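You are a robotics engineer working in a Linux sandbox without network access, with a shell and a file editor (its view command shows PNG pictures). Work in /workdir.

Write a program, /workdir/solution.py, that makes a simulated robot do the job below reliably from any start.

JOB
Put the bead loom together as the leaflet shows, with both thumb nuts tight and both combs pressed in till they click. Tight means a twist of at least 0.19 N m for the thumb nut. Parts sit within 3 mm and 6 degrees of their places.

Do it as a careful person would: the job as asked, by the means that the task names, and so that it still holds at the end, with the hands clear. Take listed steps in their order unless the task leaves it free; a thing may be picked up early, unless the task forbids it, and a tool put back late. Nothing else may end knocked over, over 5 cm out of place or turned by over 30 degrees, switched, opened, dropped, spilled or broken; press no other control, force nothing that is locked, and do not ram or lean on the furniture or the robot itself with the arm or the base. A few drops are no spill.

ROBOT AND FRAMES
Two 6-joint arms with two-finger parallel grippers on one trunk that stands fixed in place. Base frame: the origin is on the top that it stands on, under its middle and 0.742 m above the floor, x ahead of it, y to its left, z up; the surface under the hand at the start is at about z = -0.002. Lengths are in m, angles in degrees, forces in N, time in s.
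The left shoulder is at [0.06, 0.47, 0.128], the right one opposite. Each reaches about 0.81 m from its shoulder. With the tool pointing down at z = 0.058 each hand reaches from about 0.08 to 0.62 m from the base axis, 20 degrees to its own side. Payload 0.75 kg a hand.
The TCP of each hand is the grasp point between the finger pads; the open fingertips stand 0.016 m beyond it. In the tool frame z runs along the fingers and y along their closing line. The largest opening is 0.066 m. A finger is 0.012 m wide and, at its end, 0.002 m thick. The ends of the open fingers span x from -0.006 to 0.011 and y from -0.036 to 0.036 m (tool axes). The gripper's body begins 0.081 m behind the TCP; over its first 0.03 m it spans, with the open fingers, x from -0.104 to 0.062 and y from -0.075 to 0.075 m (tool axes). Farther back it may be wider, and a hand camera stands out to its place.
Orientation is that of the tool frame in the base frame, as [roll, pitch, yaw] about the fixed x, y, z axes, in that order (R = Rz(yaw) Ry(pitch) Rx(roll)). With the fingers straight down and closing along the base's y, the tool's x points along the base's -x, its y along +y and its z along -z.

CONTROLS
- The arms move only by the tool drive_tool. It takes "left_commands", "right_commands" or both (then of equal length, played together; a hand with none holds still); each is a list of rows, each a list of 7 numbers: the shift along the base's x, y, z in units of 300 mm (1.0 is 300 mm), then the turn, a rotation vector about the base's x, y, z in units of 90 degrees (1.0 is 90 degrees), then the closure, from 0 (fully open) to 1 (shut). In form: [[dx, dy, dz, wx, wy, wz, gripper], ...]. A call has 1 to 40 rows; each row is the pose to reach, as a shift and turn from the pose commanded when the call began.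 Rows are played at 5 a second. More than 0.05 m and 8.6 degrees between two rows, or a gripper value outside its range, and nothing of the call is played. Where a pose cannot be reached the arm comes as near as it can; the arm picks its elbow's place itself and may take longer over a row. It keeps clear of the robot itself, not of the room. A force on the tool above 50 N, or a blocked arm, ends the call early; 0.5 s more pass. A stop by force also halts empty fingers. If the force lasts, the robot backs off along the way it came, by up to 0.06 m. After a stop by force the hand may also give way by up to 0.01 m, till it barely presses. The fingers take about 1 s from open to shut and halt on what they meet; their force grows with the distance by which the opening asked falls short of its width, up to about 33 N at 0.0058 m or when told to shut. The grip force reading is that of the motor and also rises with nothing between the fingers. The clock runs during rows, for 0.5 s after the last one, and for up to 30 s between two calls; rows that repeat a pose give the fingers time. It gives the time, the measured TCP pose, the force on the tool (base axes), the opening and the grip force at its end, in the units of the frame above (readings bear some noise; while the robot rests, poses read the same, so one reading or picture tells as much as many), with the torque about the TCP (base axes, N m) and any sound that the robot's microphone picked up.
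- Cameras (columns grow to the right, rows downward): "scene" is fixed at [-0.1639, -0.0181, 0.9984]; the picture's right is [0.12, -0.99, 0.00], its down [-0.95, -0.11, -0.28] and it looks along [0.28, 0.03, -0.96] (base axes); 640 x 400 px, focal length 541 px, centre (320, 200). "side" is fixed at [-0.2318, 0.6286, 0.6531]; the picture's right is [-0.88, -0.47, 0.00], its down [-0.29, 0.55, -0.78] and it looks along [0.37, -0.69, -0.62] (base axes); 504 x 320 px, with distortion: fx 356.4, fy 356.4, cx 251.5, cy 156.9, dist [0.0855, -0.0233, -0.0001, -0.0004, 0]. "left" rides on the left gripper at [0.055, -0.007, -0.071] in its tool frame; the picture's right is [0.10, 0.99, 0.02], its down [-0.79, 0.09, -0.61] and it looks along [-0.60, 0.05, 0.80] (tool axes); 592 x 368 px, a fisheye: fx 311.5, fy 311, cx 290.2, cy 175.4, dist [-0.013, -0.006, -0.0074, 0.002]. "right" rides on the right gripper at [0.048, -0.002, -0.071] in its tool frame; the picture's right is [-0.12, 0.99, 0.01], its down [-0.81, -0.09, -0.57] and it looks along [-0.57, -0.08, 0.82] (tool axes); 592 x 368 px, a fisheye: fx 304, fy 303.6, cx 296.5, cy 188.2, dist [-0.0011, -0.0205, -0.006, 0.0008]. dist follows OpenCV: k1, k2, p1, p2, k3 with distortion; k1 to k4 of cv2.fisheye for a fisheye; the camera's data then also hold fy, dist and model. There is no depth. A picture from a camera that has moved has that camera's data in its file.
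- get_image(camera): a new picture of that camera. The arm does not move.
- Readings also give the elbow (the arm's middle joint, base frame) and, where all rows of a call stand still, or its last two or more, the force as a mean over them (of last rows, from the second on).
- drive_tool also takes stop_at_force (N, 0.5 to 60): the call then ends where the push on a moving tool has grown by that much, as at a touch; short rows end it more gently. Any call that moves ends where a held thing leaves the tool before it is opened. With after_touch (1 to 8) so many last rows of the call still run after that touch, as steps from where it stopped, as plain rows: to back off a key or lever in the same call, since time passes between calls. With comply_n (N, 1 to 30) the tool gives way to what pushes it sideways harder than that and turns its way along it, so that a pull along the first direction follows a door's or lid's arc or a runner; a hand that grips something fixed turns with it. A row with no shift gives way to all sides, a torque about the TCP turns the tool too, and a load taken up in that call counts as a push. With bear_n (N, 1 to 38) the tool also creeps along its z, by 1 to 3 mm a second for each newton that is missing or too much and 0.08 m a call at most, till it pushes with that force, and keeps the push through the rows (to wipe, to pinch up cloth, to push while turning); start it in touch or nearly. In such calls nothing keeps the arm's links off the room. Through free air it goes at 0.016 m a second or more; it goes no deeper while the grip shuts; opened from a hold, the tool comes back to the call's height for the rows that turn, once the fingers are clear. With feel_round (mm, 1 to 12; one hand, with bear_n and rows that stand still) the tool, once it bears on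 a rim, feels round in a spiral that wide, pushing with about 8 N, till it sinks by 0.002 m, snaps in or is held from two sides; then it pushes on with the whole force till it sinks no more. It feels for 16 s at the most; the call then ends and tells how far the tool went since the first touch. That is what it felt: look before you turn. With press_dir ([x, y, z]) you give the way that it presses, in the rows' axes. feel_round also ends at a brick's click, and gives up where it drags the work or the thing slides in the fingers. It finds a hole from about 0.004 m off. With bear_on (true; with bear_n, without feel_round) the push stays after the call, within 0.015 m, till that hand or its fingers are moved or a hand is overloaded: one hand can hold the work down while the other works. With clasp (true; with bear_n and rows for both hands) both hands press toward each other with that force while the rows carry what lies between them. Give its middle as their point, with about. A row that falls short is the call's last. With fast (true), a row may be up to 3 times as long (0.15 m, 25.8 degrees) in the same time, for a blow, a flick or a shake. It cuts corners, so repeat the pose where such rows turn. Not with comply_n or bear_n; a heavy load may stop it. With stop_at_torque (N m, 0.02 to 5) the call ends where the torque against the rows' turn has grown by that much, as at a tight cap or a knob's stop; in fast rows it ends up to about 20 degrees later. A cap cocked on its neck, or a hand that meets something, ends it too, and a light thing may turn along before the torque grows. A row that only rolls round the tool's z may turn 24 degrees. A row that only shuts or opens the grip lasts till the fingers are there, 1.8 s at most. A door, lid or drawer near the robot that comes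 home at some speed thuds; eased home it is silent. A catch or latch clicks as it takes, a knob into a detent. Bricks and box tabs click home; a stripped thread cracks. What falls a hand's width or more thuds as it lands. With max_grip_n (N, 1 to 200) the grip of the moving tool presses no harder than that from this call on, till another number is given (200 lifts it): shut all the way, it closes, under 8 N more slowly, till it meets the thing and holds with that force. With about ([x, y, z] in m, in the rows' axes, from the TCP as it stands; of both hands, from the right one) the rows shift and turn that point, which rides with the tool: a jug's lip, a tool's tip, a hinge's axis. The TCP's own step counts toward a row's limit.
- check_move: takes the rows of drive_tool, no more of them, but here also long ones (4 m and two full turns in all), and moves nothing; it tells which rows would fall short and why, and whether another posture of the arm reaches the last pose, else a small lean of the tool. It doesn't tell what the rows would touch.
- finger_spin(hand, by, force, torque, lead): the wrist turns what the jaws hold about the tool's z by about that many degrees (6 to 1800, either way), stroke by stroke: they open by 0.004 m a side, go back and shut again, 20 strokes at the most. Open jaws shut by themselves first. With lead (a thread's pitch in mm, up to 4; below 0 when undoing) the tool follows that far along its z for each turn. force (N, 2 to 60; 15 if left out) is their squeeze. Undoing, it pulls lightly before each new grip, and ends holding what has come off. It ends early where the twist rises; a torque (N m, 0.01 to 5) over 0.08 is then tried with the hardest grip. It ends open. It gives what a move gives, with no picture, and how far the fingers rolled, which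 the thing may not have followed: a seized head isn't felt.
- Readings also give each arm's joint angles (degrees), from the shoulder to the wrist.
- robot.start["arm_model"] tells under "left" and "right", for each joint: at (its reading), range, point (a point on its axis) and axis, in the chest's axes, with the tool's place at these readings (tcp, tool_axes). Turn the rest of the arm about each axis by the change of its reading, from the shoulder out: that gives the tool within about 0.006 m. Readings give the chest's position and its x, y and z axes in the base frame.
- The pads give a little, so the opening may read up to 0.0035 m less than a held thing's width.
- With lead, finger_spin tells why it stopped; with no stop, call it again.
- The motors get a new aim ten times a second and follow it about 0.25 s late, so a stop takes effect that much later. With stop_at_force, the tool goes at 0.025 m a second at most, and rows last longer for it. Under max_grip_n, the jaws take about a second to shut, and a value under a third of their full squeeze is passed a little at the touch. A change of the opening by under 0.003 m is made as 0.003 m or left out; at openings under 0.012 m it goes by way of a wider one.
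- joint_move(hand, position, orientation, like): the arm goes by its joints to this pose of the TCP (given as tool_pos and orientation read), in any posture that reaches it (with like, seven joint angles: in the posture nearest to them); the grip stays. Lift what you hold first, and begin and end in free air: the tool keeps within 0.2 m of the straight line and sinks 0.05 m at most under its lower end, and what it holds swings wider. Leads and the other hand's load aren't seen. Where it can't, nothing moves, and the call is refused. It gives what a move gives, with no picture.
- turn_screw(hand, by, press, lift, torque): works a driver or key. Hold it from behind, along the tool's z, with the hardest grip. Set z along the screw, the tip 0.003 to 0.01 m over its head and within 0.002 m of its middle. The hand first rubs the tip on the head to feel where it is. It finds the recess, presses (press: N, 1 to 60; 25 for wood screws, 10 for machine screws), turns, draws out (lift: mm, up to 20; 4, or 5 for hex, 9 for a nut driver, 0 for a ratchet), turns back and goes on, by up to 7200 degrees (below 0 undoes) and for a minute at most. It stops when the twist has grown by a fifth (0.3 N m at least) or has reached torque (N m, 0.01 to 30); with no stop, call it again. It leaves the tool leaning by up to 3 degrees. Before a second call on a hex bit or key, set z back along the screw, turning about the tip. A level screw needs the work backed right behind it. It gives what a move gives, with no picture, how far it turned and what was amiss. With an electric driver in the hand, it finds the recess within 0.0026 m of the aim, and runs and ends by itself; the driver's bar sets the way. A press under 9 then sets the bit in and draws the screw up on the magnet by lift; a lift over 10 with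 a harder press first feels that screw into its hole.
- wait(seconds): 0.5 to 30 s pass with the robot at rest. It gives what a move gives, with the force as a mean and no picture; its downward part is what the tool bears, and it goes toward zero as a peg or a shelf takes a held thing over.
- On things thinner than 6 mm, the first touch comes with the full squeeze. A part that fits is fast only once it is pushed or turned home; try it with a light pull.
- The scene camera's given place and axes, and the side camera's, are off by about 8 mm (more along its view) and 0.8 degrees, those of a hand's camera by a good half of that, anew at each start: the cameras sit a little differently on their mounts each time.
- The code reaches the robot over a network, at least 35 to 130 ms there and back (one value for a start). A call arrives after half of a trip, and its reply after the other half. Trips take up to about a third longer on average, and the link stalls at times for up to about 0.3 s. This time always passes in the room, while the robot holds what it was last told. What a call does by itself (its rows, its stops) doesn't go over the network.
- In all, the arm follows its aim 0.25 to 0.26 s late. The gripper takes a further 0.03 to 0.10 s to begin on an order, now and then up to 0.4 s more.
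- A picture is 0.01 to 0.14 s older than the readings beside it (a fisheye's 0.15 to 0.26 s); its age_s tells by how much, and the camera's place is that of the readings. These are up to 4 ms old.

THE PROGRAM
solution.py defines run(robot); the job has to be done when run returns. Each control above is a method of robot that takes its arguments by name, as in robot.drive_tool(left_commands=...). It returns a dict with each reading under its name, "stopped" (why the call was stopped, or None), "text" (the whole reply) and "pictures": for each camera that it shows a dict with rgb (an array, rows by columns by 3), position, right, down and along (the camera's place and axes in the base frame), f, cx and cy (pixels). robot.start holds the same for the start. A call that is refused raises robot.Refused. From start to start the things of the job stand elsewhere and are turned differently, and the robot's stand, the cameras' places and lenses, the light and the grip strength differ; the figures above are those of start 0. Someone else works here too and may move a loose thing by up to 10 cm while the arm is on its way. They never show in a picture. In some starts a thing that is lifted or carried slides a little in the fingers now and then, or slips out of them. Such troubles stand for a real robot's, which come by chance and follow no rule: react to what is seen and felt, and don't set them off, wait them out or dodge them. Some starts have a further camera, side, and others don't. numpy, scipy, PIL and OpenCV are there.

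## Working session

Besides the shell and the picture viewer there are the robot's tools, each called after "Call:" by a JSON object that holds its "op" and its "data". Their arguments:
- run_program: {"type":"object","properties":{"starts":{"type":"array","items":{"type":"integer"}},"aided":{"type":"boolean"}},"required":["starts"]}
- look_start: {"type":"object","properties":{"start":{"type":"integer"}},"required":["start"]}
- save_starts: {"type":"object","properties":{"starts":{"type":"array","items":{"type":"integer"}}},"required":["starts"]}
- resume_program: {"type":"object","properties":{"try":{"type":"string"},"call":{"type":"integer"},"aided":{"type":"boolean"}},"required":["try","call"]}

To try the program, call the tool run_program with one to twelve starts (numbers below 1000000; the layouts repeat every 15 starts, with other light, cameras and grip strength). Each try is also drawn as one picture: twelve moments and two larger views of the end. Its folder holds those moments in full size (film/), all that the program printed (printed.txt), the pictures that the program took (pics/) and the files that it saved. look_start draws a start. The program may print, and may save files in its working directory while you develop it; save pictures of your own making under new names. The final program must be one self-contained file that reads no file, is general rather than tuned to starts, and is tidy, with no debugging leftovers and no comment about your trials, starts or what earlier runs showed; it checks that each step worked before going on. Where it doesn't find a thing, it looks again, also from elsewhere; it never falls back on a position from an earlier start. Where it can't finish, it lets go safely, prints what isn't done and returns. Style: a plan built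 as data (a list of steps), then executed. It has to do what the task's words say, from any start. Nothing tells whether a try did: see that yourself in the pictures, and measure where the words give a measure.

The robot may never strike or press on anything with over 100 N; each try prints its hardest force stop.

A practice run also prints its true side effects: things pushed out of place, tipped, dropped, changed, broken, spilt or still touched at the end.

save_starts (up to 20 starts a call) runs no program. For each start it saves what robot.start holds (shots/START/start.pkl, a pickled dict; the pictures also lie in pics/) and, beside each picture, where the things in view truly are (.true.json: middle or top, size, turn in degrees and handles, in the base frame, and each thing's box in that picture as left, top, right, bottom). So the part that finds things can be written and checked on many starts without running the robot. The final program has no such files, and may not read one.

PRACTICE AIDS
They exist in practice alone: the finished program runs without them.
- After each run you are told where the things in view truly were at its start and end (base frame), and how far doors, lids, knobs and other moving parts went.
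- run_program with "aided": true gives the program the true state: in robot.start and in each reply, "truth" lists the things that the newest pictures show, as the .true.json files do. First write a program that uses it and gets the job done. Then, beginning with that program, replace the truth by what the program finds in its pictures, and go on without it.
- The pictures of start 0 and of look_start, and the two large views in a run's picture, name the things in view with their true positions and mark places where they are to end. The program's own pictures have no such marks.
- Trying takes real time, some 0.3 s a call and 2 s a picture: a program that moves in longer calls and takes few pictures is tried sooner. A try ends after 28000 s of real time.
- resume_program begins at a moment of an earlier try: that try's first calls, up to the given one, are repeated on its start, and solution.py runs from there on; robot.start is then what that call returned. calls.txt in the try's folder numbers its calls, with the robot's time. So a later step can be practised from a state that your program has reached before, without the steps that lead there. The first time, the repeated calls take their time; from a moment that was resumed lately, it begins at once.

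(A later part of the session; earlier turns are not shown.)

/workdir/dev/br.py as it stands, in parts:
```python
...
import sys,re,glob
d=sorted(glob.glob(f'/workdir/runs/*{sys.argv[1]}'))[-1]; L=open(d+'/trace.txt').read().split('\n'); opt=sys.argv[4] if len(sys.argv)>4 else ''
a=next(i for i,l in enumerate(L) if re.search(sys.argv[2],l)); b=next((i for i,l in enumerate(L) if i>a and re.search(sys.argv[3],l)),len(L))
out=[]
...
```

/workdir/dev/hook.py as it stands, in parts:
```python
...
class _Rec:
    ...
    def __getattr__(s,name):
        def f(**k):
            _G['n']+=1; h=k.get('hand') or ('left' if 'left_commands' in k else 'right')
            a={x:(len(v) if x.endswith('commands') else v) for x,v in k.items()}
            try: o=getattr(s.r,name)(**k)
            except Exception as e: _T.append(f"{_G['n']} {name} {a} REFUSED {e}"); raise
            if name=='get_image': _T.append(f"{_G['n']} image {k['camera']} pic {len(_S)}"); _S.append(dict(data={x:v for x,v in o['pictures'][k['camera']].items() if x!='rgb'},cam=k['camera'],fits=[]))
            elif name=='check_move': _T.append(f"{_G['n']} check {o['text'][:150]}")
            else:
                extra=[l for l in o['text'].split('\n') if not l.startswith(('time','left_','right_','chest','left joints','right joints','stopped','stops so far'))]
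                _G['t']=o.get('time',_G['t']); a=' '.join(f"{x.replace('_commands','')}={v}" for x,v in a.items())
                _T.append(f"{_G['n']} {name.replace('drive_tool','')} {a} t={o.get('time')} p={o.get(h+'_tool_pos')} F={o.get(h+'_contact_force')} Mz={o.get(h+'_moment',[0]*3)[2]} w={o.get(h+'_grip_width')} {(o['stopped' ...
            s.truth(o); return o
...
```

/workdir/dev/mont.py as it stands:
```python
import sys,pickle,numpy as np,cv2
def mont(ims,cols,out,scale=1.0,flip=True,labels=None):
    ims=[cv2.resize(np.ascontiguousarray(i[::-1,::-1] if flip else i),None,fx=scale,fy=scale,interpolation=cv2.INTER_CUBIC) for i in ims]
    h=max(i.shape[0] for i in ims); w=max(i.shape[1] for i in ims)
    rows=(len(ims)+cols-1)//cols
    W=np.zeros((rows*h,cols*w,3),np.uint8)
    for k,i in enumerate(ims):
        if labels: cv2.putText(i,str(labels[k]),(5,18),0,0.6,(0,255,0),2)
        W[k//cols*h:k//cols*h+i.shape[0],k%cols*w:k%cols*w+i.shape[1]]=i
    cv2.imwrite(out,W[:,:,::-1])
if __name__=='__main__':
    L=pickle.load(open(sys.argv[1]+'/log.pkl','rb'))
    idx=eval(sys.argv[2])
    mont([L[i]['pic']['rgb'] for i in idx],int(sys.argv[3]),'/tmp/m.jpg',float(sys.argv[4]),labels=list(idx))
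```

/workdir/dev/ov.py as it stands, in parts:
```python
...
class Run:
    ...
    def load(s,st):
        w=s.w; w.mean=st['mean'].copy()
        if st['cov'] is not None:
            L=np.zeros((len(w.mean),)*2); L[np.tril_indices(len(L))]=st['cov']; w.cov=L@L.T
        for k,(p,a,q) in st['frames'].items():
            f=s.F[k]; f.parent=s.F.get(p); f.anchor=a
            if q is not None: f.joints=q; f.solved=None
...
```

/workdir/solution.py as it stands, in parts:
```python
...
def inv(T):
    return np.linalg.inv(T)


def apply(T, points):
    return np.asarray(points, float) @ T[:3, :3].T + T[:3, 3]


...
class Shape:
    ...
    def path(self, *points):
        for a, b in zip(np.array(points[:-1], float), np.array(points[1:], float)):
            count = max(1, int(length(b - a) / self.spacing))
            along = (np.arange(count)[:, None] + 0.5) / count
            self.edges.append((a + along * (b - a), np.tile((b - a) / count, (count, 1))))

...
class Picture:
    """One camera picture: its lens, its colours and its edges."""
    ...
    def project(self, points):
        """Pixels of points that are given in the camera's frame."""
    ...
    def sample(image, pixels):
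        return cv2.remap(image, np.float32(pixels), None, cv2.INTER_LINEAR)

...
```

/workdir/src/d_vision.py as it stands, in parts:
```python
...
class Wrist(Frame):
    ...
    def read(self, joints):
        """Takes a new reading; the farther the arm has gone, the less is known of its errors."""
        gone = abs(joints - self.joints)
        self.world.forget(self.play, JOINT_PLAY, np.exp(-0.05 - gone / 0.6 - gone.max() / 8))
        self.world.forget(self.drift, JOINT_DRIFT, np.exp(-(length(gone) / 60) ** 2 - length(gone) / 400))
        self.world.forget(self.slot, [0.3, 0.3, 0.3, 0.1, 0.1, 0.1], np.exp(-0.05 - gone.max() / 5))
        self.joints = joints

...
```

```bash
cd /workdir && cat src/e_arm.py src/f_bench.py
```

```text
# ---------------------------------------------------------------- moving

class Trouble(Exception):
    """A step did not work out."""


class Arm:
    """One arm, moved in true coordinates with its joints' friction and sag allowed for."""

    def __init__(self, bench, side):
        world, start = bench.world, bench.robot.start
        self.bench, self.side, self.sign = bench, side, SIDES[side]
        self.chain = Chain(start, side)
        self.wrist = Wrist(world, self.chain)
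        self.aim = self.chain.zero
        self.lag, self.wound, self.lessons = np.zeros(6), np.zeros(6), 0
        self.opening = self.width = FULL_OPENING
        self.load = None
        world.cameras[side] = Frame(world)
        mount = inv(self.chain.tool) @ Picture(side, start["pictures"][side]).given
        world.cameras[side].put(self.wrist, mount, [3.5, 3, 5, 0.3, 0.3, 0.35])
        self.fingers = [Frame(world, finger_shape(sign), "finger") for sign in (-1, 1)]
        world.things += self.fingers

    @property
    def pose(self):
        return self.wrist.pose

    def note(self, reply):
        rough = np.array(reply[self.side + "_joint angles"])[self.chain.used]
        self.wrist.read(self.chain.solve(read_pose(reply, self.side), rough))
        self.width = reply[self.side + "_grip_width"] * 1000
        for sign, finger in zip((-1, 1), self.fingers):
            finger.put(self.wrist, flat(y=sign * self.width / 2), [0, 0.05, 0, 0, 0, 0])

    def rows(self, aims):
        """The rows that lead from the present aim through these joint angles."""
        order, closure = self.chain.forward(self.aim)[0], float(np.clip(1 - self.opening / FULL_OPENING, 0, 1))
        steps = [step_between(order, self.chain.forward(aim)[0]) for aim in aims]
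        return {self.side + "_commands": [(step / np.repeat([300, 90], 3)).tolist() + [closure] for step in steps]}

    def play(self, aims, **options):
        """Aims the joints at these angles in turn, adding rows where two lie too far apart."""
        queue = []
        for a, b in zip([self.aim] + aims, aims):
            step = step_between(self.chain.forward(a)[0], self.chain.forward(b)[0]) / (3 if options.get("fast") else 1)
            queue += list(np.linspace(a, b, int(max(length(step[:3]) / 46, length(step[3:]) / 8)) + 2)[1:])
        while queue:
            batch = list(itertools.takewhile(lambda aim: abs(aim - self.aim)[[0, 3, 5]].sum() < 160, queue[:40]))
            reply = self.bench.call("drive_tool", **self.rows(batch), **options)
            self.aim, queue = batch[-1], queue[len(batch):]
            if reply["stopped"] or "out of reach" in reply["text"]:
                self.aim, self.wound, self.lessons = self.wrist.joints + self.lag, np.zeros(6), 0
            if reply["stopped"]:
                break
        return reply

    def go(self, *goals, pace=30, swing=7, rest=1, free=True, wrist=False, **options):
        """Moves along straight lines by pace and swing a row; a free move also learns the arm's lag."""
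        here, joints, aims = self.pose, self.wrist.joints, []
        moved = np.arange(6) >= 3 * wrist
        for goal in goals:
            step = step_between(here, goal)
            count = int(max(length(step[:3]) / pace, length(step[3:]) / swing)) + 1
            for i in range(count):
                before, joints = joints, self.wrist.joints_for(nudged(here, step * (i + 1) / count), joints, wrist)
                self.wound = np.clip(self.wound + 8 * (joints - before), -JOINT_STICK, JOINT_STICK)
                aims.append(np.where(moved, joints + self.lag + self.wound, self.aim))
            here = goal
        self.lessons *= np.exp(-length((joints - self.wrist.joints)[:5]) / 15)
        reply = self.play(aims + aims[-1:] * rest, **options)
        if free and not reply["stopped"] and "out of reach" not in reply["text"]:
            self.bench.log("short", step_between(self.pose, here)[:3], self.lessons)
            self.lessons += 1
            self.lag = self.lag + moved * (joints - self.wrist.joints) / (self.lessons + 0.3)
        return reply

    def way_to(self, goal):
        """Poses on the straight line to goal, turning the way round that the wrist allows."""
        start, end = self.wrist.joints, self.wrist.joints_for(goal, self.wrist.joints)
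        end[5] = wrap(end[5])
        count = int(max(length(goal[:3, 3] - self.pose[:3, 3]) / 29, abs(end - start)[3:].max() / 6.5)) + 1
        way = []
        for share in np.linspace(0, 1, count + 1)[:-1]:
            way.append(self.chain.forward(start + share * (end - start) + self.wrist.errors)[0])
            way[-1][:3, 3] = (1 - share) * self.pose[:3, 3] + share * goal[:3, 3]
        return way + [goal]

    def trim(self, goal, within, point=PAD):
        """Lines a point of the tool up with its place in goal; the wrist does it, as it sticks least."""
        for _ in range(5):
            miss, turn = apply(goal, point) - apply(self.pose, point), step_between(self.pose, goal)[5]
            if length(miss[:2]) < within and abs(turn) < within:
                break
            self.go(nudged(self.pose, [*miss[:2], 0, 0, 0, turn]), wrist=True)

    def lower(self, goal, within):
        """Comes down to goal's height, going up again first if it has come too low."""
        for _ in range(4):
            if self.pose[2, 3] < goal[2, 3]:
                self.go(raised(goal, 10), free=False, rest=0)
            self.go(goal, pace=4)
            if abs(self.pose[2, 3] - goal[2, 3]) < within:
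                break

    def bear(self, force, rows=10, **options):
        """Presses straight down."""
        return self.play([self.aim] * rows, bear_n=force, **options)

    def grip(self, opening, **options):
        self.opening = opening
        return self.play([self.aim], **options)


# ---------------------------------------------------------------- finding things

class Bench:
    """The robot, its cameras and the things in front of it."""

    def __init__(self, robot):
        self.robot, self.world = robot, World()
        self.arms = {side: Arm(self, side) for side in SIDES}
        for arm in self.arms.values():
            arm.note(robot.start)
        self.table = Frame(self.world)
        self.table.put(None, flat(z=-3), [0, 0, 5, 0, 0, 0])
        self.base = self.add("base", base_shape())
        self.boards = {side: self.add(side + " board", board_shape(sign)) for side, sign in SIDES.items()}
        self.parts = {}
        for side, kind in itertools.product(SIDES, KINDS):
            if kind != "spool" or side == "right":
                part = self.parts[side, kind] = self.add(f"{side} {kind}", KINDS[kind].shape)
                part.kind = KINDS[kind]

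    def add(self, name, shape):
        self.world.things.append(Frame(self.world, shape, name, sized=True))
        return self.world.things[-1]

    def call(self, control, **arguments):
        reply = getattr(self.robot, control)(**arguments)
        for arm in self.arms.values():
            arm.note(reply)
        return reply

    def picture(self, camera):
        return Picture(camera, self.robot.get_image(camera=camera)["pictures"][camera])

    def family(self, root):
        """A thing and all that rests on it."""
        return [root] + [t for child in self.world.things if child.parent is root for t in self.family(child)]

    def wood_map(self, picture):
        """A plan of the table: 1 where the picture shows wood, -1 where table, 0 where neither."""
        points = np.c_[GRID.reshape(-1, 2), np.full(GRID[..., 0].size, self.table.pose[2, 3] + 14)]
        pixels = picture.project(apply(inv(self.world.cameras[picture.camera].pose), points))
        shown = picture.shows(pixels).reshape(GRID.shape[:2])
        colour = np.log(picture.sample(cv2.GaussianBlur(picture.rgb, (0, 0), 1), pixels.reshape(GRID.shape)) + 12)
        light, warmth = colour.mean(2), colour[..., 0] - colour[..., 2]
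        middle = shown & (abs(GRID[..., 0] - 150) < 170) & (abs(GRID[..., 1]) < 350)
        bare = middle & (light > np.percentile(light[middle], 60))
        bare &= warmth <= np.median(warmth[bare])
        wood = np.clip((warmth - np.median(warmth[bare]) - 0.25) / 0.1, -1, 1)
        return np.float32(wood * shown * ((wood > 0) | (light > np.median(light[bare]) - 0.45)))

    @staticmethod
    def slab_on(plan, half, yaws, region):
        """The best place and turn of a wooden slab with these half sides, and how well it fits."""
        span = np.arange(-70, 71) * CELL
        xs, ys = np.meshgrid(span, span, indexing="ij")
        best = (-np.inf, None)
        for yaw in yaws:
            c, s = np.cos(yaw * RAD), np.sin(yaw * RAD)
            out = np.maximum(abs(c * xs + s * ys) - half[0], abs(c * ys - s * xs) - half[1])
            kernel = np.clip(-out / CELL, -1, 1) * np.where(out < -15, 0.5, out < 12)
            scores = np.where(region, cv2.filter2D(plan, -1, kernel / abs(kernel).sum(), borderType=0), -1)
            cell = np.unravel_index(scores.argmax(), scores.shape)
            if scores[cell] > best[0]:
                best = (scores[cell], flat(*GRID[cell], 0, yaw))
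        return best

    def survey(self):
        """Finds the boards and the base in the fixed cameras' pictures."""
        world, start = self.world, self.robot.start
        pictures = [Picture(name, start["pictures"][name]) for name in ("scene",) if name in start["pictures"]]
        for picture in pictures:
            world.cameras[picture.camera] = Frame(world)
            world.cameras[picture.camera].put(None, picture.given, [6, 6, 10, 0.5, 0.5, 0.5])
        plan = self.wood_map(pictures[0])
        ahead = abs(GRID[..., 0] - 170) < 130
        found = []
        for size in np.arange(0.88, 1.13, 0.04):
            boards = {side: self.slab_on(plan, size * np.array([120, 75]), range(-30, 31, 3),
                                         ahead & (abs(GRID[..., 1] - 280 * sign) < 110)) for side, sign in SIDES.items()}
            found.append((sum(score for score, _ in boards.values()), size, boards))
        _, size, boards = max(found, key=lambda entry: entry[0])
        world.forget(slice(0, 1), [0.03])
        world.mean[0] = size - 1
        for side, (_, place) in boards.items():
            self.boards[side].put(self.table, place, [15, 15, 0, 0, 0, 3])
            local = apply(inv(place), np.dstack([GRID, 0 * plan]))
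            plan[(abs(local[..., 0]) < 124 * size) & (abs(local[..., 1]) < 79 * size)] = -0.5
        score, place = self.slab_on(plan, size * np.array([150, 45]), range(40, 141, 2), ahead & (abs(GRID[..., 1]) < 150))
        self.base.put(self.table, place, [15, 15, 0, 0, 0, 4])
        for (side, _), part in self.parts.items():
            x, y, z, yaw = part.kind.home
            part.put(self.boards[side], flat(x, y * SIDES[side], z, yaw), [0.3, 0.3, 0, 0, 0, 0.3])
        for picture in pictures:
            for root in (*self.boards.values(), self.base):
                world.fit(picture, self.family(root))
        for side, arm in self.arms.items():
            world.fit(Picture(side, start["pictures"][side]), arm.fingers)


CELL = 2.5
GRID = np.dstack(np.meshgrid(np.arange(-100, 450, CELL), np.arange(-500, 500, CELL), indexing="ij"))
```

```bash
cd /workdir && cat src/g_job.py
```

```text
# ---------------------------------------------------------------- the steps

class Job(Bench):
    def log(self, *a):  #DEV
        pass  #DEV

    def look(self, arm, thing=None):
        """Looks with a hand's camera. Tells whether thing is seen, where it was or near there."""
        world, picture, things = self.world, self.picture(arm.side), self.family(self.table)[1:]
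        before, tries = world.save(), []
        for spread in (0, 4, 12):
            world.restore(before)
            if spread:
                thing.loosen([spread, spread, 0, 0, 0, 0.7 * spread])
            merit = world.fit(picture, things)
            family = self.family(thing or self.table)
            share = sum(t.share * t.shown for t in family) / (sum(t.shown for t in family) + 1)
            tries.append((merit + share - 0.05 * (spread > 0), share, world.save()))
            if not thing or share > 0.58:
                break
        _, share, after = max(tries, key=lambda entry: entry[0])
        world.restore(after if share > 0.45 else tries[0][2])
        if arm.load:
            world.fit(picture, [arm.load])
        return share > 0.45

    def room(self, points, ignore=()):
        """How far each point is from the things on the table."""
        gaps = [thing.shape.distance(apply(inv(thing.pose), points) / thing.scale)
                for thing in self.family(self.table)[1:] if thing not in ignore]
        return np.min(gaps + [points[:, 2] - self.table.pose[2, 3]], axis=0)

    def travel(self, arm, goal):
        """Goes up, across at a height that clears everything, and down to goal."""
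        points, height = hand_points(max(arm.width, arm.opening)), max(arm.pose[2, 3], goal[2, 3])
        if arm.load:
            edges = arm.load.shape.outline(np.full(3, 500))[0][::4]
            points = np.vstack([points, apply(arm.load.local, edges * arm.load.scale)])
        else:
            height = max(height, 140)
        way = arm.way_to(goal)
        while self.room(np.vstack([apply(level(T, height), points) for T in way])).min() < 16:
            height += 6
        return arm.go(*[level(T, height) for T in way], goal)

    @staticmethod
    def reachable(arm, goal):
        aims = [arm.wrist.joints]
        for T in [level(T, 170) for T in arm.way_to(goal)[::6]] + [goal @ flat(z=-50), raised(goal, -6)]:
            aims.append(arm.wrist.joints_for(T, aims[-1]))
        return "short" not in arm.bench.robot.check_move(**arm.rows(aims[1:] + arm.lag))["text"]

    def seat_of(self, side, kind):
        holder = self.base if KINDS[kind].holder == "base" else self.parts[side, "end"]
        return holder, flat(yaw=180 * (holder is self.base and side == "right")) @ flat(*KINDS[kind].seat)

    def choose_grip(self, arm, part):
        """The best pose of the tool for taking the part, in the part's frame."""
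        rest = part.kind.rests[0]
        points = hand_points(rest.width + 8)
        wanted = np.minimum(0.5 + 0.3 * (FINGERTIP - points[:, 2]), 12)
        shoulder = part.pose[:2, 3] - arm.chain.points[0, :2]
        easy = np.arctan2(shoulder[1], shoulder[0]) / RAD + 15 * arm.sign
        options = []
        for twin, turn, lean in itertools.product(part.kind.twins, (-90, 90), range(-20, 31, 10)):
            grip = pose(np.multiply(rest.grip, part.scale)) @ twin @ flat(yaw=turn) @ pose(turn=(0, lean, 0)) @ DOWN @ pose(-PAD)
            tool = part.pose @ grip
            cramped = np.maximum(wanted - self.room(apply(tool, points), [part]), 0).max()
            cost = 10 * cramped + 3 * tilt_of(tool @ DOWN) + 0.5 * abs(wrap(yaw_of(tool) - easy))
            if all(abs(cost - other) > 1e-6 for other, _ in options):
                options.append((cost, grip @ flat(z=-min(cramped, 3))))
        for cost, grip in sorted(options, key=lambda option: option[0])[:60]:
            if self.reachable(arm, part.pose @ grip):
                self.log("grip", cost, yaw_of(part.pose @ grip), (part.pose @ grip)[:3, 2] / RAD, grip[:3, 3])
                return grip
        raise Trouble("it is out of reach")

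    def pick(self, side, kind):
        arm, part = self.arms[side], self.parts[side, kind]
        rest = part.kind.rests[0]
        grip = self.choose_grip(arm, part)

        def goal(back=0):
            return part.pose @ grip @ flat(z=-back)
        arm.opening = FULL_OPENING
        self.travel(arm, goal(50))
        self.look(arm, part)
        arm.opening = rest.width + 16
        arm.go(goal(22), pace=10)
        self.look(arm, part)
        arm.go(goal(12), pace=6)
        arm.trim(goal(12), 2)
        arm.opening = rest.width + 9
        arm.lower(goal(), 1.3)
        arm.trim(goal(), 1)
        arm.grip(0, max_grip_n=200)
        if abs(arm.width - rest.width * part.scale + 1) > 3:
            raise Trouble("the fingers missed it")
        local = inv(arm.pose) @ part.pose
        local[1, 3] -= apply(local, np.multiply(rest.grip, part.scale))[1]
        part.parent.loosen([1, 1, 0, 0, 0, 0.5])
        part.put(arm.wrist, local, np.zeros(6))
        arm.load = part
        self.held(arm, arm.go(raised(arm.pose, 15), pace=5, free=False))
        self.held(arm, arm.go(raised(arm.pose, 12), pace=10))
        part.loosen([1.5, 0.5, 1.5, 1.5, 2.5, 2], rest.grip)
        self.look(arm)
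        self.log("in hand", step_between(local, part.local))

    def held(self, arm, reply):
        if reply["stopped"] or arm.width < 1.5:
            raise Trouble(reply["stopped"] or "it slipped")

    def place(self, side, kind):
        arm, part = self.arms[side], self.parts[side, kind]
        rest = part.kind.rests[0]
        holder, seat = self.seat_of(side, kind)
        entry = part.kind.entry * part.scale

        easy = flat(yaw=yaw_of(self.base.pose) - 90 - (90 * arm.sign if kind in ("nut", "spool") else 0)) @ DOWN
        seat = min((seat @ twin for twin in part.kind.twins),
                   key=lambda T: length(step_between(easy, holder.at(T) @ inv(part.local))[3:]))

        def goal(height=0):
            return raised(holder.at(seat) @ inv(part.local), height)

        def off():
            return step_between(goal() @ part.local, part.pose)

        def touched():
            self.base.loosen([1, 1, 0, 0, 0, 0.5])
            part.loosen([1, 0.4, 1, 1.5, 1.5, 1.5], rest.grip)
            self.look(arm, self.base)
        self.held(arm, self.travel(arm, goal(entry + 15) @ flat(-25 if kind == "end" else -5)))
        part.loosen([1.5, 0.5, 1.5, 1.5, 2.5, 2], rest.grip)
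        self.look(arm, self.base)
        self.held(arm, arm.go(goal(entry + 22), goal(entry + 12), pace=10))
        key = apply(part.local, (-20 if kind == "end" else 0, 0, 0))
        for attempt in range(4):
            arm.lower(goal(entry + 3), 1.8)
            arm.trim(goal(entry + 3), 1.5, key)
            self.look(arm, self.base)
            self.log("hover", off())
            arm.trim(goal(entry + 3), 0.5, key)
            self.log("trimmed", off())
            arm.go(goal(entry - 5), pace=2, free=False)
            self.log("touch", off())
            if off()[2] < entry - 3:
                break
            arm.bear(4, 5, feel_round=3)
            touched()
            self.log("felt", off())
            if off()[2] < entry - 3 or kind == "nut":
                break
        if kind == "nut":
            arm.bear(4)
            touched()
            self.log("borne", off())
        else:
            arm.go(raised(arm.pose, -off()[2] - 2), pace=3, free=False)
            self.log("down", off())
            for force in {"comb": (15, 26, 38), "roller": (10, 18, 28), "end": (8,), "spool": ()}[kind]:
                reply = arm.bear(force)
                self.log("pressed", off())
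                if "snap" in reply["text"]:
                    break
            touched()
            self.log("seen", off())
        arm.grip(rest.width + 10)
        arm.load = None
        part.put(holder, holder.view(part.pose), [1, 1, 2, 1, 1, 1])
        self.base.loosen([2, 2, 0, 0, 0, 2])
        arm.go(raised(arm.pose, 30), pace=8)
        arm.opening = FULL_OPENING
        arm.go(raised(arm.pose, 15), pace=10)
        self.look(arm, self.base)
        self.log("seated", step_between(seat, part.local))
        if kind == "nut":
            self.tighten(side, kind)

    def tighten(self, side, kind):
        arm, part = self.arms[side], self.parts[side, kind]
        holder, seat = self.seat_of(side, kind)
        width = 26 * part.scale + 8
        points = hand_points(width)
        points = points[points[:, 2] < -5]

        def goal(turn=0):
            lift = np.clip(part.local[2, 3] - FOOT_TOP - 2, 0, 6) + 7.5
            return holder.at(raised(seat, lift)) @ flat(yaw=180 + turn) @ DOWN @ pose(-PAD)

        def arc(start, end, step):
            return [goal(turn) for turn in np.linspace(start, end, int(abs(end - start) / step) + 2)[1:]]

        def now():
            return step_between(goal(), arm.pose)[5]
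        arm.opening = width
        arm.go(raised(goal(), 14), pace=8)
        for stroke in range(60):
            if stroke % 6 == 0:
                arm.lower(goal(), 1.5)
                sweep = max([20] + [a for a in range(20, 61, 4) if all(
                    self.room(apply(goal(t), points), [part]).min() > 3 for t in (-a, a))])
                self.log("sweep", sweep)
            arm.go(*arc(now(), sweep, 20), swing=24, wrist=True, fast=True)
            self.log("at", step_between(arm.pose, goal(sweep)))
            arm.grip(0, max_grip_n=10)
            reply = arm.go(*arc(sweep, -sweep, 7), swing=8, wrist=True, free=False, stop_at_torque=0.12)
            if reply["stopped"]:
                break
            arm.grip(width)
            if stroke % 6 == 5:
                arm.go(*arc(now(), 0, 20), swing=24, wrist=True, fast=True)
                part.loosen([0.3, 0.3, 2, 1, 1, 0])
                self.base.loosen([2, 2, 0, 0, 0, 2])
                self.look(arm, self.base)
                self.log("spun", step_between(seat, part.local))
        arm.grip(width)
        arm.go(*arc(now(), sweep, 20), swing=24, wrist=True, fast=True)
        self.base.loosen([2, 2, 0, 0, 0, 2])
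        part.loosen([0.3, 0.3, 2, 1, 1, 0])
        self.look(arm, self.base)
        self.log("snug", step_between(seat, part.local))
        arm.trim(goal(sweep), 0.8)
        arm.grip(0, max_grip_n=200)
        if side == "right":
            for _ in range(22):
                reply = arm.play([arm.aim + [0, 0, 0, 0, 0, 2]])
                self.log("turned", now())
                if abs(reply[side + "_moment"][2]) > 0.9 or "heard" in reply["text"]:
                    break
        else:
            arm.go(*arc(sweep, -sweep, 2), wrist=True, free=False, stop_at_torque=0.25)
            self.log("turned", now())
        arm.grip(width)
        arm.go(raised(arm.pose, 40), pace=8)
        self.base.loosen([3, 3, 0, 0, 0, 6])
        self.look(arm, self.base)

    def park(self, arm):
        arm.opening = FULL_OPENING
        self.travel(arm, flat(200, 260 * arm.sign, 160, -45 * arm.sign) @ DOWN)


def run(robot):
    job = Job(robot)
    job.survey()
    for side, arm in job.arms.items():
        arm.go(raised(job.boards[side].pose, 190) @ flat(20, 0, 0, -45 * arm.sign) @ DOWN)
        job.look(arm)
    for kind in KINDS:
        for side in SIDES:
            if (side, kind) in job.parts and (kind in ("end", "spool") or job.parts[side, "end"].parent is job.base):
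                job.log("STEP", side, kind)
                arm = job.arms[side]
                try:
                    job.pick(side, kind)
                    job.place(side, kind)
                except Trouble as trouble:
                    job.log("TROUBLE", trouble)
                    job.parts[side, kind].parent = arm.load = None
                    arm.grip(FULL_OPENING)
                    arm.go(level(arm.pose, 150))
                    job.look(arm)
                job.park(arm)
    job.picture("scene")
```

```bash
cd /workdir && sed -i "s/'stopped','stops so far'))\]/'stopped','stops so far','hardest press'))]/" dev/hook.py && python3 - <<'E'
import re
s=open('dev/br.py').read()
s=s.replace("L=open(d+'/trace.txt').read().split('\\n')","L=re.sub(r\"(, )?['\\\"]hardest press[^\\]]*?['\\\"](?=[,\\]])\",'',open(d+'/trace.txt').read()).replace('[]','').split('\\n')")
open('dev/br.py','w').write(s)
E
grep -m2 -n "hardest press" runs/010_start7/trace.txt | cut -c1-700; python3 dev/br.py 010_start7 "STEP right nut" "in hand" v | cut -c1-250; ls runs/010_start7 runs/010_start7/film; grep -n "^26[5-9] \|^27[0-5] " runs/010_start7/trace.txt | sed 's/.hardest press.*//' | cut -c1-420
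```

```text
135:50  right=10 t=74.7 p=[0.123, -0.2915, 0.1653] F=[0.3, -3.7, -3.4] Mz=0.02 w=0.066 stopped in row 7 (right hand): the arm was blocked (upper arm on something outside) [sync] ['the right upper arm leant on something, up to 40 N', 'hardest press of base, trunk or arm so far: 38 N']
138:52  right=13 t=78.3 p=[0.1054, -0.3033, 0.0551] F=[-0.2, 0.2, 4.7] Mz=-0.07 w=0.0411  ['the right upper arm leant on something, up to 5 N', 'hardest press of base, trunk or arm so far: 38 N']

STEP right nut | c | grip 0.4 64.3 [0.0 -0.0 -57.3] [2.2 3.9 17.4] | 
50:10 (123.0,-291.5,165.3) F(0,-4,-3) M0.02 w66.0 STOP7 the arm was blocked (upper arm on something outside) [sync] ['the right upper arm le | P12 | 
52:13 (105.4,-303.3,55.1) F(-0,0,5) M-0.07 w41.1 ['the right upper arm leant on something, up to 5 N'] | P13 | 
54:4 (105.2,-302.9,42.3) F(-0,1,5) M0.02 w41.1  | 
55:5 (104.5,-302.9,30.1) F(1,0,6) M0.04 w34.0  | 
56:1 max_grip_n=200 (104.4,-303.2,29.8) F(-0,3,7) M-0.01 w24.1  | 
57:5 (105.4,-302.2,47.0) F(1,1,-7) M0.07 w24.1  | 
58:3 (106.4,-299.9,60.9) F(2,1,-8) M0.01 w24.1  | P14
runs/010_start7:
calls.txt
film
film.png
joints.pkl
pics
printed.txt
snap.pkl
solution.py
trace.txt

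runs/010_start7/film:
00_0s.png
01_27s.png
02_58s.png
03_80s.png
04_104s.png
05_134s.png
06_181s.png
07_228s.png
08_286s.png
09_353s.png
10_461s.png
11_539s.png
735:265  right=2 t=420.2 p=[0.1391, -0.054, 0.0998] F=[0.6, 3.0, 3.1] Mz=0.03 w=0.0037  [
737:266  right=2 t=421.2 p=[0.1384, -0.0534, 0.1001] F=[-0.5, 1.1, 2.5] Mz=-0.01 w=0.0037  [
741:267  right=4 t=422.6 p=[0.1384, -0.0534, 0.1] F=[0.0, 2.8, 14.3] Mz=-0.1 w=0.0037  [
743:268  right=5 bear_n=4 feel_round=3 t=425.4 p=[0.1389, -0.0538, 0.0942] F=[-1.0, -1.8, 4.2] Mz=-0.02 w=0.0037 stopped in row 5 (right hand): it sank and bears again, or is held from two sides [sync] ['the right tool went since the first touch: [0.0002, -0.0005, -0.0055]', 'heard: snap', 
745:269 image right pic 30
749:270  right=2 t=426.7 p=[0.1389, -0.0538, 0.0942] F=[0.7, 1.1, 9.7] Mz=-0.01 w=0.0037  [
751:271  right=10 bear_n=15 t=429.3 p=[0.1389, -0.0538, 0.0942] F=[-1.1, -0.3, 18.2] Mz=-0.03 w=0.0037  [
753:272  right=10 bear_n=26 t=431.9 p=[0.1389, -0.0538, 0.0941] F=[-1.6, -3.5, 30.7] Mz=-0.03 w=0.0037  [
755:273  right=10 bear_n=38 t=434.5 p=[0.1389, -0.0537, 0.094] F=[-1.8, -8.1, 42.2] Mz=0.04 w=0.0037  [
758:274 image right pic 31
762:275  right=1 t=436.0 p=[0.1399, -0.0502, 0.09] F=[-0.2, -4.3, 29.7] Mz=-0.02 w=0.015  [
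```

View /workdir/start0/pics/000_scene.png

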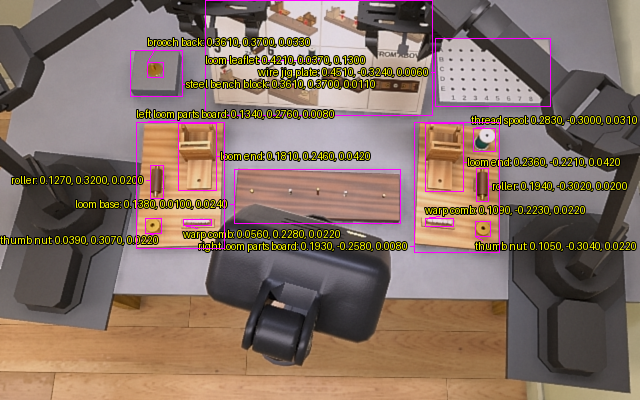

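View /workdir/start0/pics/000_side.png

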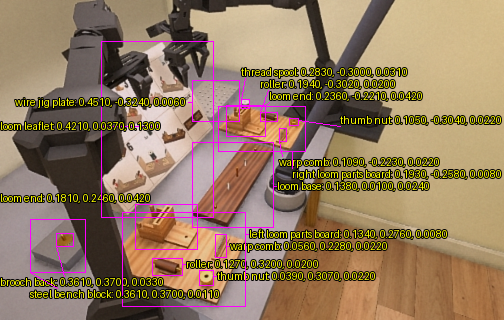

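```bash
cd /workdir && python3 - <<'E'
import pickle,numpy as np,cv2,glob
np.set_printoptions(suppress=True,precision=1,linewidth=200)
for r in ('010_start7','010_start0'):
    J=pickle.load(open(f'runs/{r}/joints.pkl','rb'))
    print(r)
    for j in J:
        if j[1]=='right' and (j[4][1]<-15 or j[0] in(50,52)): print(j[0],j[4],j[7])
for s in (0,7):
    st=pickle.load(open(f'shots/{s}/start.pkl','rb'))
    print(st['arm_model']['right'] if s==0 else '')
ims=[cv2.imread(f) for f in ['runs/010_start7/film/03_80s.png']+glob.glob('shots/7/pics/*scene.png')]
print([i.shape for i in ims])
ims=[cv2.resize(i,(640,400)) for i in ims]
cv2.imwrite('/tmp/m.jpg',np.hstack(ims))
E
```

```text
010_start7
1 [ 58.3 -19.7 117.3   1.   82.7   7.6] None
31 [ 55.  -19.  121.8   0.   78.   11.2] None
50 [ 71.9 -30.2 130.3  -1.3  81.9  13. ] stopped in row 7 (right hand): the arm was blocked (upper arm on something outside); the commanded pose is now the measured one
52 [ 76.5 -24.  148.9  -1.8  56.7  13. ] None
54 [ 76.5 -22.1 150.6  -1.8  52.8  12.8] None
55 [ 76.2 -19.8 151.8  -1.3  49.3  12.7] None
57 [ 76.1 -23.3 150.3  -1.3  53.6  12.3] None
58 [ 76.3 -25.4 148.5  -1.6  56.9  12.8] None
244 [ 55.9 -20.3 122.1  -1.9  78.7  13.1] None
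279 [ 55.5 -19.6 122.9  -0.3  77.3  12.3] None
281 [ 54.4 -17.  138.4  -2.1  60.2  50.9] None
295 [ 54.2 -15.6 141.   -2.4  56.5  50. ] None
320 [ 55.7 -20.1 123.1  -1.   78.1  12.7] None
352 [ 55.9 -19.2 121.4  -1.6  78.6  13.2] None
010_start0
1 [ 54.8 -16.4 114.2   1.1  82.5   7.9] None
37 [ 56.  -19.2 121.2   1.4  77.5  12.7] None
70 [ 75.2 -29.7 145.7   0.4  64.   15.5] None
72 [ 74.2 -25.9 150.    0.4  55.8  15. ] None
74 [ 74.  -24.  151.1   0.8  52.9  14.4] None
75 [ 74.2 -21.6 152.3   0.7  49.7  14.7] None
76 [ 74.5 -21.5 152.3   0.8  49.2  14.9] None
77 [ 74.5 -21.6 152.4   0.8  49.   14.9] None
78 [ 74.6 -21.5 152.5   0.3  48.7  15.4] None
80 [ 74.4 -24.  150.4   0.6  53.   15. ] None
81 [ 74.5 -26.1 148.7   0.4  56.2  15.2] None
208 [ 55.4 -19.2 121.9   0.6  76.9  11.8] None
457 [ 55.8 -17.6 121.    0.3  77.3  13.1] None
489 [ 50.4 -21.4 139.9   0.7  61.5  50.9] None
491 [ 50.8 -16.1 142.3   0.7  54.4  51.2] None
498 [ 50.5 -15.1 143.6   0.9  51.2  51. ] None
499 [ 50.3 -17.2 142.5   1.   54.   50.8] None
520 [ 56.8 -16.9 122.    0.1  76.   13.7] None
580 [ 55.3 -19.1 123.    0.6  75.5  11.2] None
{'at': [52.83, 21.84, 0.0, 62.51, 0.09, 96.33, 52.77], 'range': [[-175.0, 175.0], [-104.0, 70.0], [0.0, 0.0], [2.0, 178.0], [-175.0, 175.0], [-105.0, 126.0], [-175.0, 175.0]], 'point': [[0.06, -0.47, -0.048], [0.06, -0.47, 0.0], [0.06, -0.47, 0.0], [0.1608, -0.337, 0.2563], [0.2811, -0.1784, 0.276], [0.3412, -0.0991, 0.2859], [0.3403, -0.1, 0.1811]], 'axis': [[0.0, 0.0, 1.0], [-0.7969, 0.6042, 0.0], [0.0, 0.0, 0.0], [-0.7969, 0.6042, 0.0], [0.6012, 0.793, 0.0985], [-0.797, 0.604, 0.0016], [-0.0085, -0.0085, -0.9999]], 'slides': [False, False, False, False, False, False, False], 'tcp': [0.3396, -0.1008, 0.0861], 'tool_axes': [[-1.0, -0.0004, 0.0077], [-0.0004, 1.0, -0.0084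], [-0.0077, -0.0085, -0.9999]]}

[(400, 640, 3), (400, 640, 3)]
```

View /tmp/m.jpg

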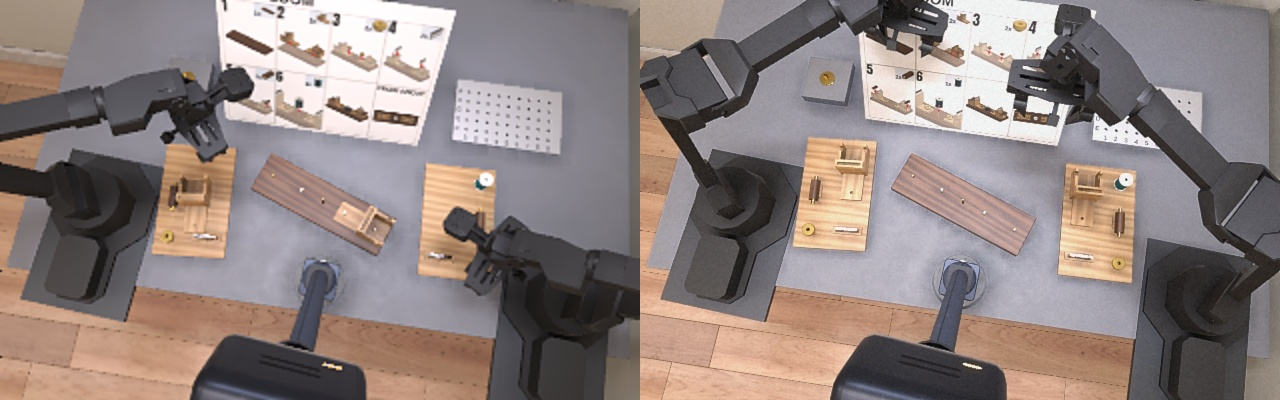

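```bash
cd /workdir && cat dev/lib.py && cd dev && python3 - <<'E'
import sys; sys.path.insert(0,'..')
from solution import *
import pickle,json,glob
out=[]
for s in range(15):
    st=pickle.load(open(f'../shots/{s}/start.pkl','rb')); P=Picture('scene',st['pictures']['scene'])
    G=np.dstack(np.meshgrid(np.arange(450,-200,-2.5),np.arange(-150,-800,-2.5),indexing='ij'))
    px=P.project(apply(inv(P.given),np.c_[G.reshape(-1,2),np.zeros(G[...,0].size)])).reshape(G.shape)
    im=np.ascontiguousarray(P.sample(P.rgb,px)[...,::-1].astype(np.uint8))
    for y in (-600,-650,-700): cv2.line(im,(int((-150-y)/2.5),0),(int((-150-y)/2.5),260),(0,0,255),1)
    cv2.line(im,(0,180),(260,180),(0,255,0),1)
    cv2.putText(im,str(s),(5,20),0,.7,(0,255,255),2); out.append(im)
    T=json.load(open(glob.glob(f'../shots/{s}/pics/*scene.true.json')[0]))
    T=T if isinstance(T,list) else T['things']
    print(s,[(t['name'][:9],round(1e3*np.hypot(t['centre'][0]-.06,abs(t['centre'][1])-.47)),'R' if t['centre'][1]<0 else 'L') for t in T if 'nut' in t['name'] or 'roller' in t['name']])
cv2.imwrite('/tmp/m.jpg',np.vstack([np.hstack(out[i:i+5]) for i in (0,5,10)]))
E
```

```text
import os; os.environ['OMP_NUM_THREADS']='1'; os.environ['OPENBLAS_NUM_THREADS']='1'
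import pickle,json,time,sys,glob
for f in sorted(glob.glob('/workdir/src/*.py')): exec(compile(open(f).read(),f,'exec'))
from mont import mont
np.set_printoptions(suppress=True,linewidth=200,precision=2)
class Fake:
    def __init__(s,i): s.start=pickle.load(open(f'/workdir/shots/{i}/start.pkl','rb'))
def draw(w,pic,things=None,z=2,col=(0,255,255),im=None):
    if im is None: im=cv2.resize(pic.rgb.astype(np.uint8),None,fx=z,fy=z,interpolation=cv2.INTER_CUBIC)
    sk=Sketch(w,pic,things or w.solids())
    for p in (sk.pixels+.5)*z-.5: cv2.circle(im,(int(p[0]*16),int(p[1]*16)),10,col,-1,cv2.LINE_AA,4)
    return im
0 [('roller', 164, 'L'), ('roller', 215, 'R'), ('thumb nut', 164, 'L'), ('thumb nut', 172, 'R')]
1 [('roller', 172, 'L'), ('roller', 201, 'R'), ('thumb nut', 159, 'L'), ('thumb nut', 163, 'R')]
2 [('roller', 175, 'L'), ('roller', 196, 'R'), ('thumb nut', 147, 'L'), ('thumb nut', 158, 'R')]
3 [('roller', 184, 'L'), ('roller', 179, 'R'), ('thumb nut', 153, 'L'), ('thumb nut', 147, 'R')]
4 [('roller', 213, 'L'), ('roller', 169, 'R'), ('thumb nut', 166, 'L'), ('thumb nut', 143, 'R')]
5 [('roller', 195, 'L'), ('roller', 155, 'R'), ('thumb nut', 148, 'L'), ('thumb nut', 153, 'R')]
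6 [('roller', 174, 'L'), ('roller', 198, 'R'), ('thumb nut', 143, 'L'), ('thumb nut', 166, 'R')]
7 [('roller', 151, 'L'), ('roller', 213, 'R'), ('thumb nut', 153, 'L'), ('thumb nut', 171, 'R')]
8 [('roller', 168, 'L'), ('roller', 168, 'R'), ('thumb nut', 146, 'L'), ('thumb nut', 166, 'R')]
9 [('roller', 157, 'L'), ('roller', 183, 'R'), ('thumb nut', 176, 'L'), ('thumb nut', 144, 'R')]
10 [('roller', 174, 'L'), ('roller', 181, 'R'), ('thumb nut', 136, 'L'), ('thumb nut', 167, 'R')]
11 [('roller', 196, 'L'), ('roller', 167, 'R'), ('thumb nut', 151, 'L'), ('thumb nut', 156, 'R')]
12 [('roller', 182, 'L'), ('roller', 157, 'R'), ('thumb nut', 143, 'L'), ('thumb nut', 160, 'R')]
13 [('roller', 188, 'L'), ('roller', 185, 'R'), ('thumb nut', 149, 'L'), ('thumb nut', 176, 'R')]
14 [('roller', 177, 'L'), ('roller', 191, 'R'), ('thumb nut', 141, 'L'), ('thumb nut', 179, 'R')]
```

View /tmp/m.jpg

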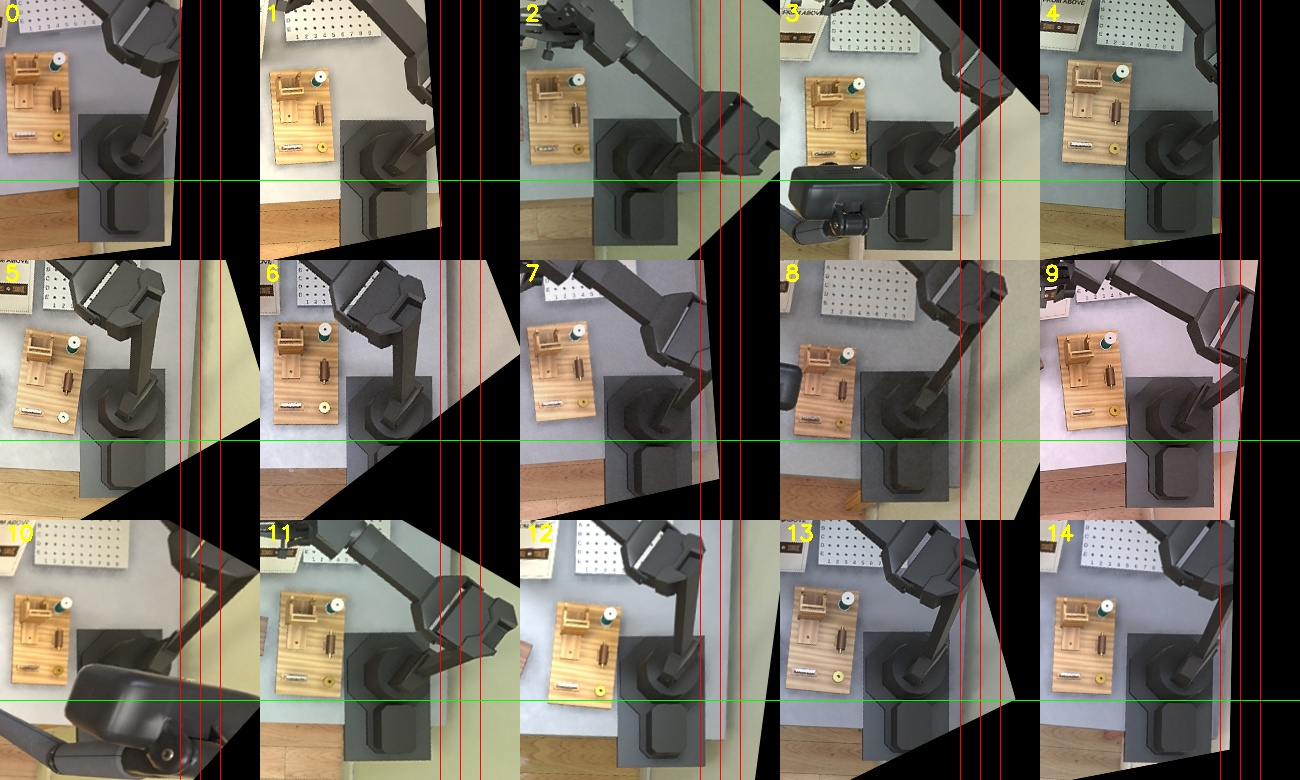

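```bash
cd /workdir && python3 dev/br.py 010_start7 "^262 " "^282 " vs | cut -c1-200; echo; python3 dev/br.py 010_start7 "^296 " "^321 " vs | cut -c1-200
```

```text
262:2 (139.9,-54.0,100.7) F(-1,-0,2) M-0.03 w3.7  | short [-1.2 0.5 1.5] 2.7 | 
263:2 (138.8,-52.8,100.4) F(1,-1,1) M0.0 w3.7  | short [-0.1 -0.6 0.2] 3.6 | 
264:2 (139.5,-53.6,100.2) F(0,0,3) M0.0 w3.7  | short [-0.7 0.1 0.2] 4.5 | 
265:2 (139.1,-54.0,99.8) F(1,3,3) M0.03 w3.7  | short [-0.4 0.5 0.4] 5.4 | 
266:2 (138.4,-53.4,100.1) F(-0,1,2) M-0.01 w3.7  | short [0.3 -0.1 -0.3] 6.3 | trimmed [-0.5 0.1 5.8 0.0 0.0 -0.1] | 
267:4 (138.4,-53.4,100.0) F(0,3,14) M-0.1 w3.7  | touch [-0.4 0.2 5.7 0.1 -0.0 -0.1] | 
268:5 bear_n=4 feel_round=3 (138.9,-53.8,94.2) F(-1,-2,4) M-0.02 w3.7 STOP5 it sank and bears again, or is held from two sides [sync] ['the right tool went sinc | P30 | felt [-0.2 -0.7 -0.1 -0.8 -0.7 
270:2 (138.9,-53.8,94.2) F(1,1,10) M-0.01 w3.7  | down [-0.2 -0.7 -0.1 -0.8 -0.7 -0.0] | 
271:10 bear_n=15 (138.9,-53.8,94.2) F(-1,-0,18) M-0.03 w3.7  | pressed [-0.1 -0.4 -0.1 -0.5 -0.7 -0.1] | 
272:10 bear_n=26 (138.9,-53.8,94.1) F(-2,-4,31) M-0.03 w3.7  | pressed [0.1 -0.1 -0.1 -0.0 -0.8 -0.1] | 
273:10 bear_n=38 (138.9,-53.7,94.0) F(-2,-8,42) M0.04 w3.7  | pressed [0.2 0.3 -0.2 0.7 -0.9 -0.1] | P31 | seen [1.0 -0.2 -1.4 0.3 -2.7 0.3] | 
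275:1 (139.9,-50.2,90.0) F(-0,-4,30) M-0.02 w15.0  | 
276:5 (139.9,-50.2,96.9) F(0,1,-6) M-0.01 w15.0  | short [-0.1 -0.0 23.1] 0.0 | 
277:3 (140.4,-51.0,106.3) F(0,-0,-6) M0.0 w66.0  | short [-0.6 0.8 5.6] 0.8 | P32 | seated [-5.0 0.6 -7.8 2.3 2.7 -0.6] | 
279:18 (199.8,-268.7,161.8) F(4,7,1) M0.02 w66.0  | short [1.1 1.7 -1.9] 0.1 | 
STEP right roller | c | grip 17.2 5.8 [0.0 -0.0 -57.3] [0.0 -4.5 11.0] | 
281:11 (193.3,-294.7,76.7) F(-0,2,5) M-0.03 w66.0  | short [-2.9 -1.8 2.5] 0.2

P35 | in hand [-0.1 -0.1 -0.8 0.0 -0.3 -0.5] | 
297:13 (128.6,-99.2,91.6) F(-0,-1,2) M-0.01 w18.4  | short [1.7 7.8 -1.5] 0.1 | P36 | 
299:5 (124.1,-87.6,86.2) F(1,2,3) M0.01 w18.4  | short [1.6 -0.4 0.4] 0.9 | 
300:4 (124.3,-87.1,78.9) F(0,1,8) M0.03 w18.4  | short [1.4 -0.9 -1.3] 1.7 | 
301:2 (124.3,-87.3,78.8) F(-2,6,11) M0.06 w18.4  | short [1.3 -0.6 0.1] 2.6 | P37 | hover [-1.4 0.3 17.9 -0.1 -0.3 -0.0] | 
303:2 (124.4,-87.3,78.7) F(-2,7,11) M-0.05 w18.4  | short [1.3 -0.4 0.1] 3.5 | 
304:2 (124.4,-87.4,78.7) F(-2,7,11) M-0.05 w18.4  | short [1.3 -0.3 0.0] 4.4 | 
305:2 (124.5,-87.4,78.7) F(-3,5,7) M-0.09 w18.4  | short [1.2 -0.3 0.0] 5.2 | 
306:2 (124.5,-87.4,78.7) F(-2,6,9) M-0.11 w18.4  | short [1.2 -0.3 0.0] 6.1 | 
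307:2 (124.6,-87.4,78.7) F(-2,4,9) M-0.03 w18.4  | short [1.1 -0.3 0.0] 6.9 | trimmed [-1.1 0.3 17.8 -0.1 -0.3 -0.1] | 
308:6 (125.4,-87.6,75.2) F(-2,-2,16) M0.14 w18.4  | touch [-0.3 0.1 14.3 0.2 -0.2 0.7] | 
309:5 bear_n=4 feel_round=3 (125.6,-87.5,67.1) F(0,-3,-1) M0.03 w18.4 STOP5 it sank and bears again, or is held from two sides [sync] ['the right tool went sinc | P38 | felt [-0.9 0.3 6.2 0.7 0.5 -0.0
311:4 (125.7,-87.3,65.7) F(-1,-4,22) M0.04 w18.4  | down [-0.8 0.6 4.8 1.1 0.4 0.4] | 
312:10 bear_n=10 (125.6,-87.5,64.9) F(-1,-2,10) M0.09 w18.4  | pressed [-0.9 0.4 4.0 1.1 0.4 0.4] | 
313:10 bear_n=18 (125.6,-87.4,64.4) F(-1,-1,21) M0.06 w18.4  | pressed [-0.9 0.6 3.5 1.3 0.3 0.4] | 
314:10 bear_n=28 (125.7,-87.2,64.4) F(-2,-6,30) M0.05 w18.4  | pressed [-0.8 0.8 3.5 1.5 0.3 0.4] | P39 | seen [-0.1 0.2 4.2 3.5 5.8 -0.1] | 
316:1 (125.0,-87.6,54.3) F(-1,-1,11) M0.11 w29.6  | 
317:5 (124.4,-89.1,75.9) F(-0,-1,-7) M0.0 w30.3  | short [0.7 1.5 8.4] 0.0 | 
318:3 (124.4,-90.7,89.2) F(-0,-0,-6) M-0.01 w66.0 ['heard: pop'] | short [0.1 1.6 1.7] 0.8 | P40 | seated [0.5 -1.2 -4.6 -9.7 0.5 0.2] | 
320:20 (198.9,-272.5,162.9) F(4,7,1) M0.01 w66.0  | short [2.3 5.3 -3.4] 0.1 | 
STEP right spool
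```

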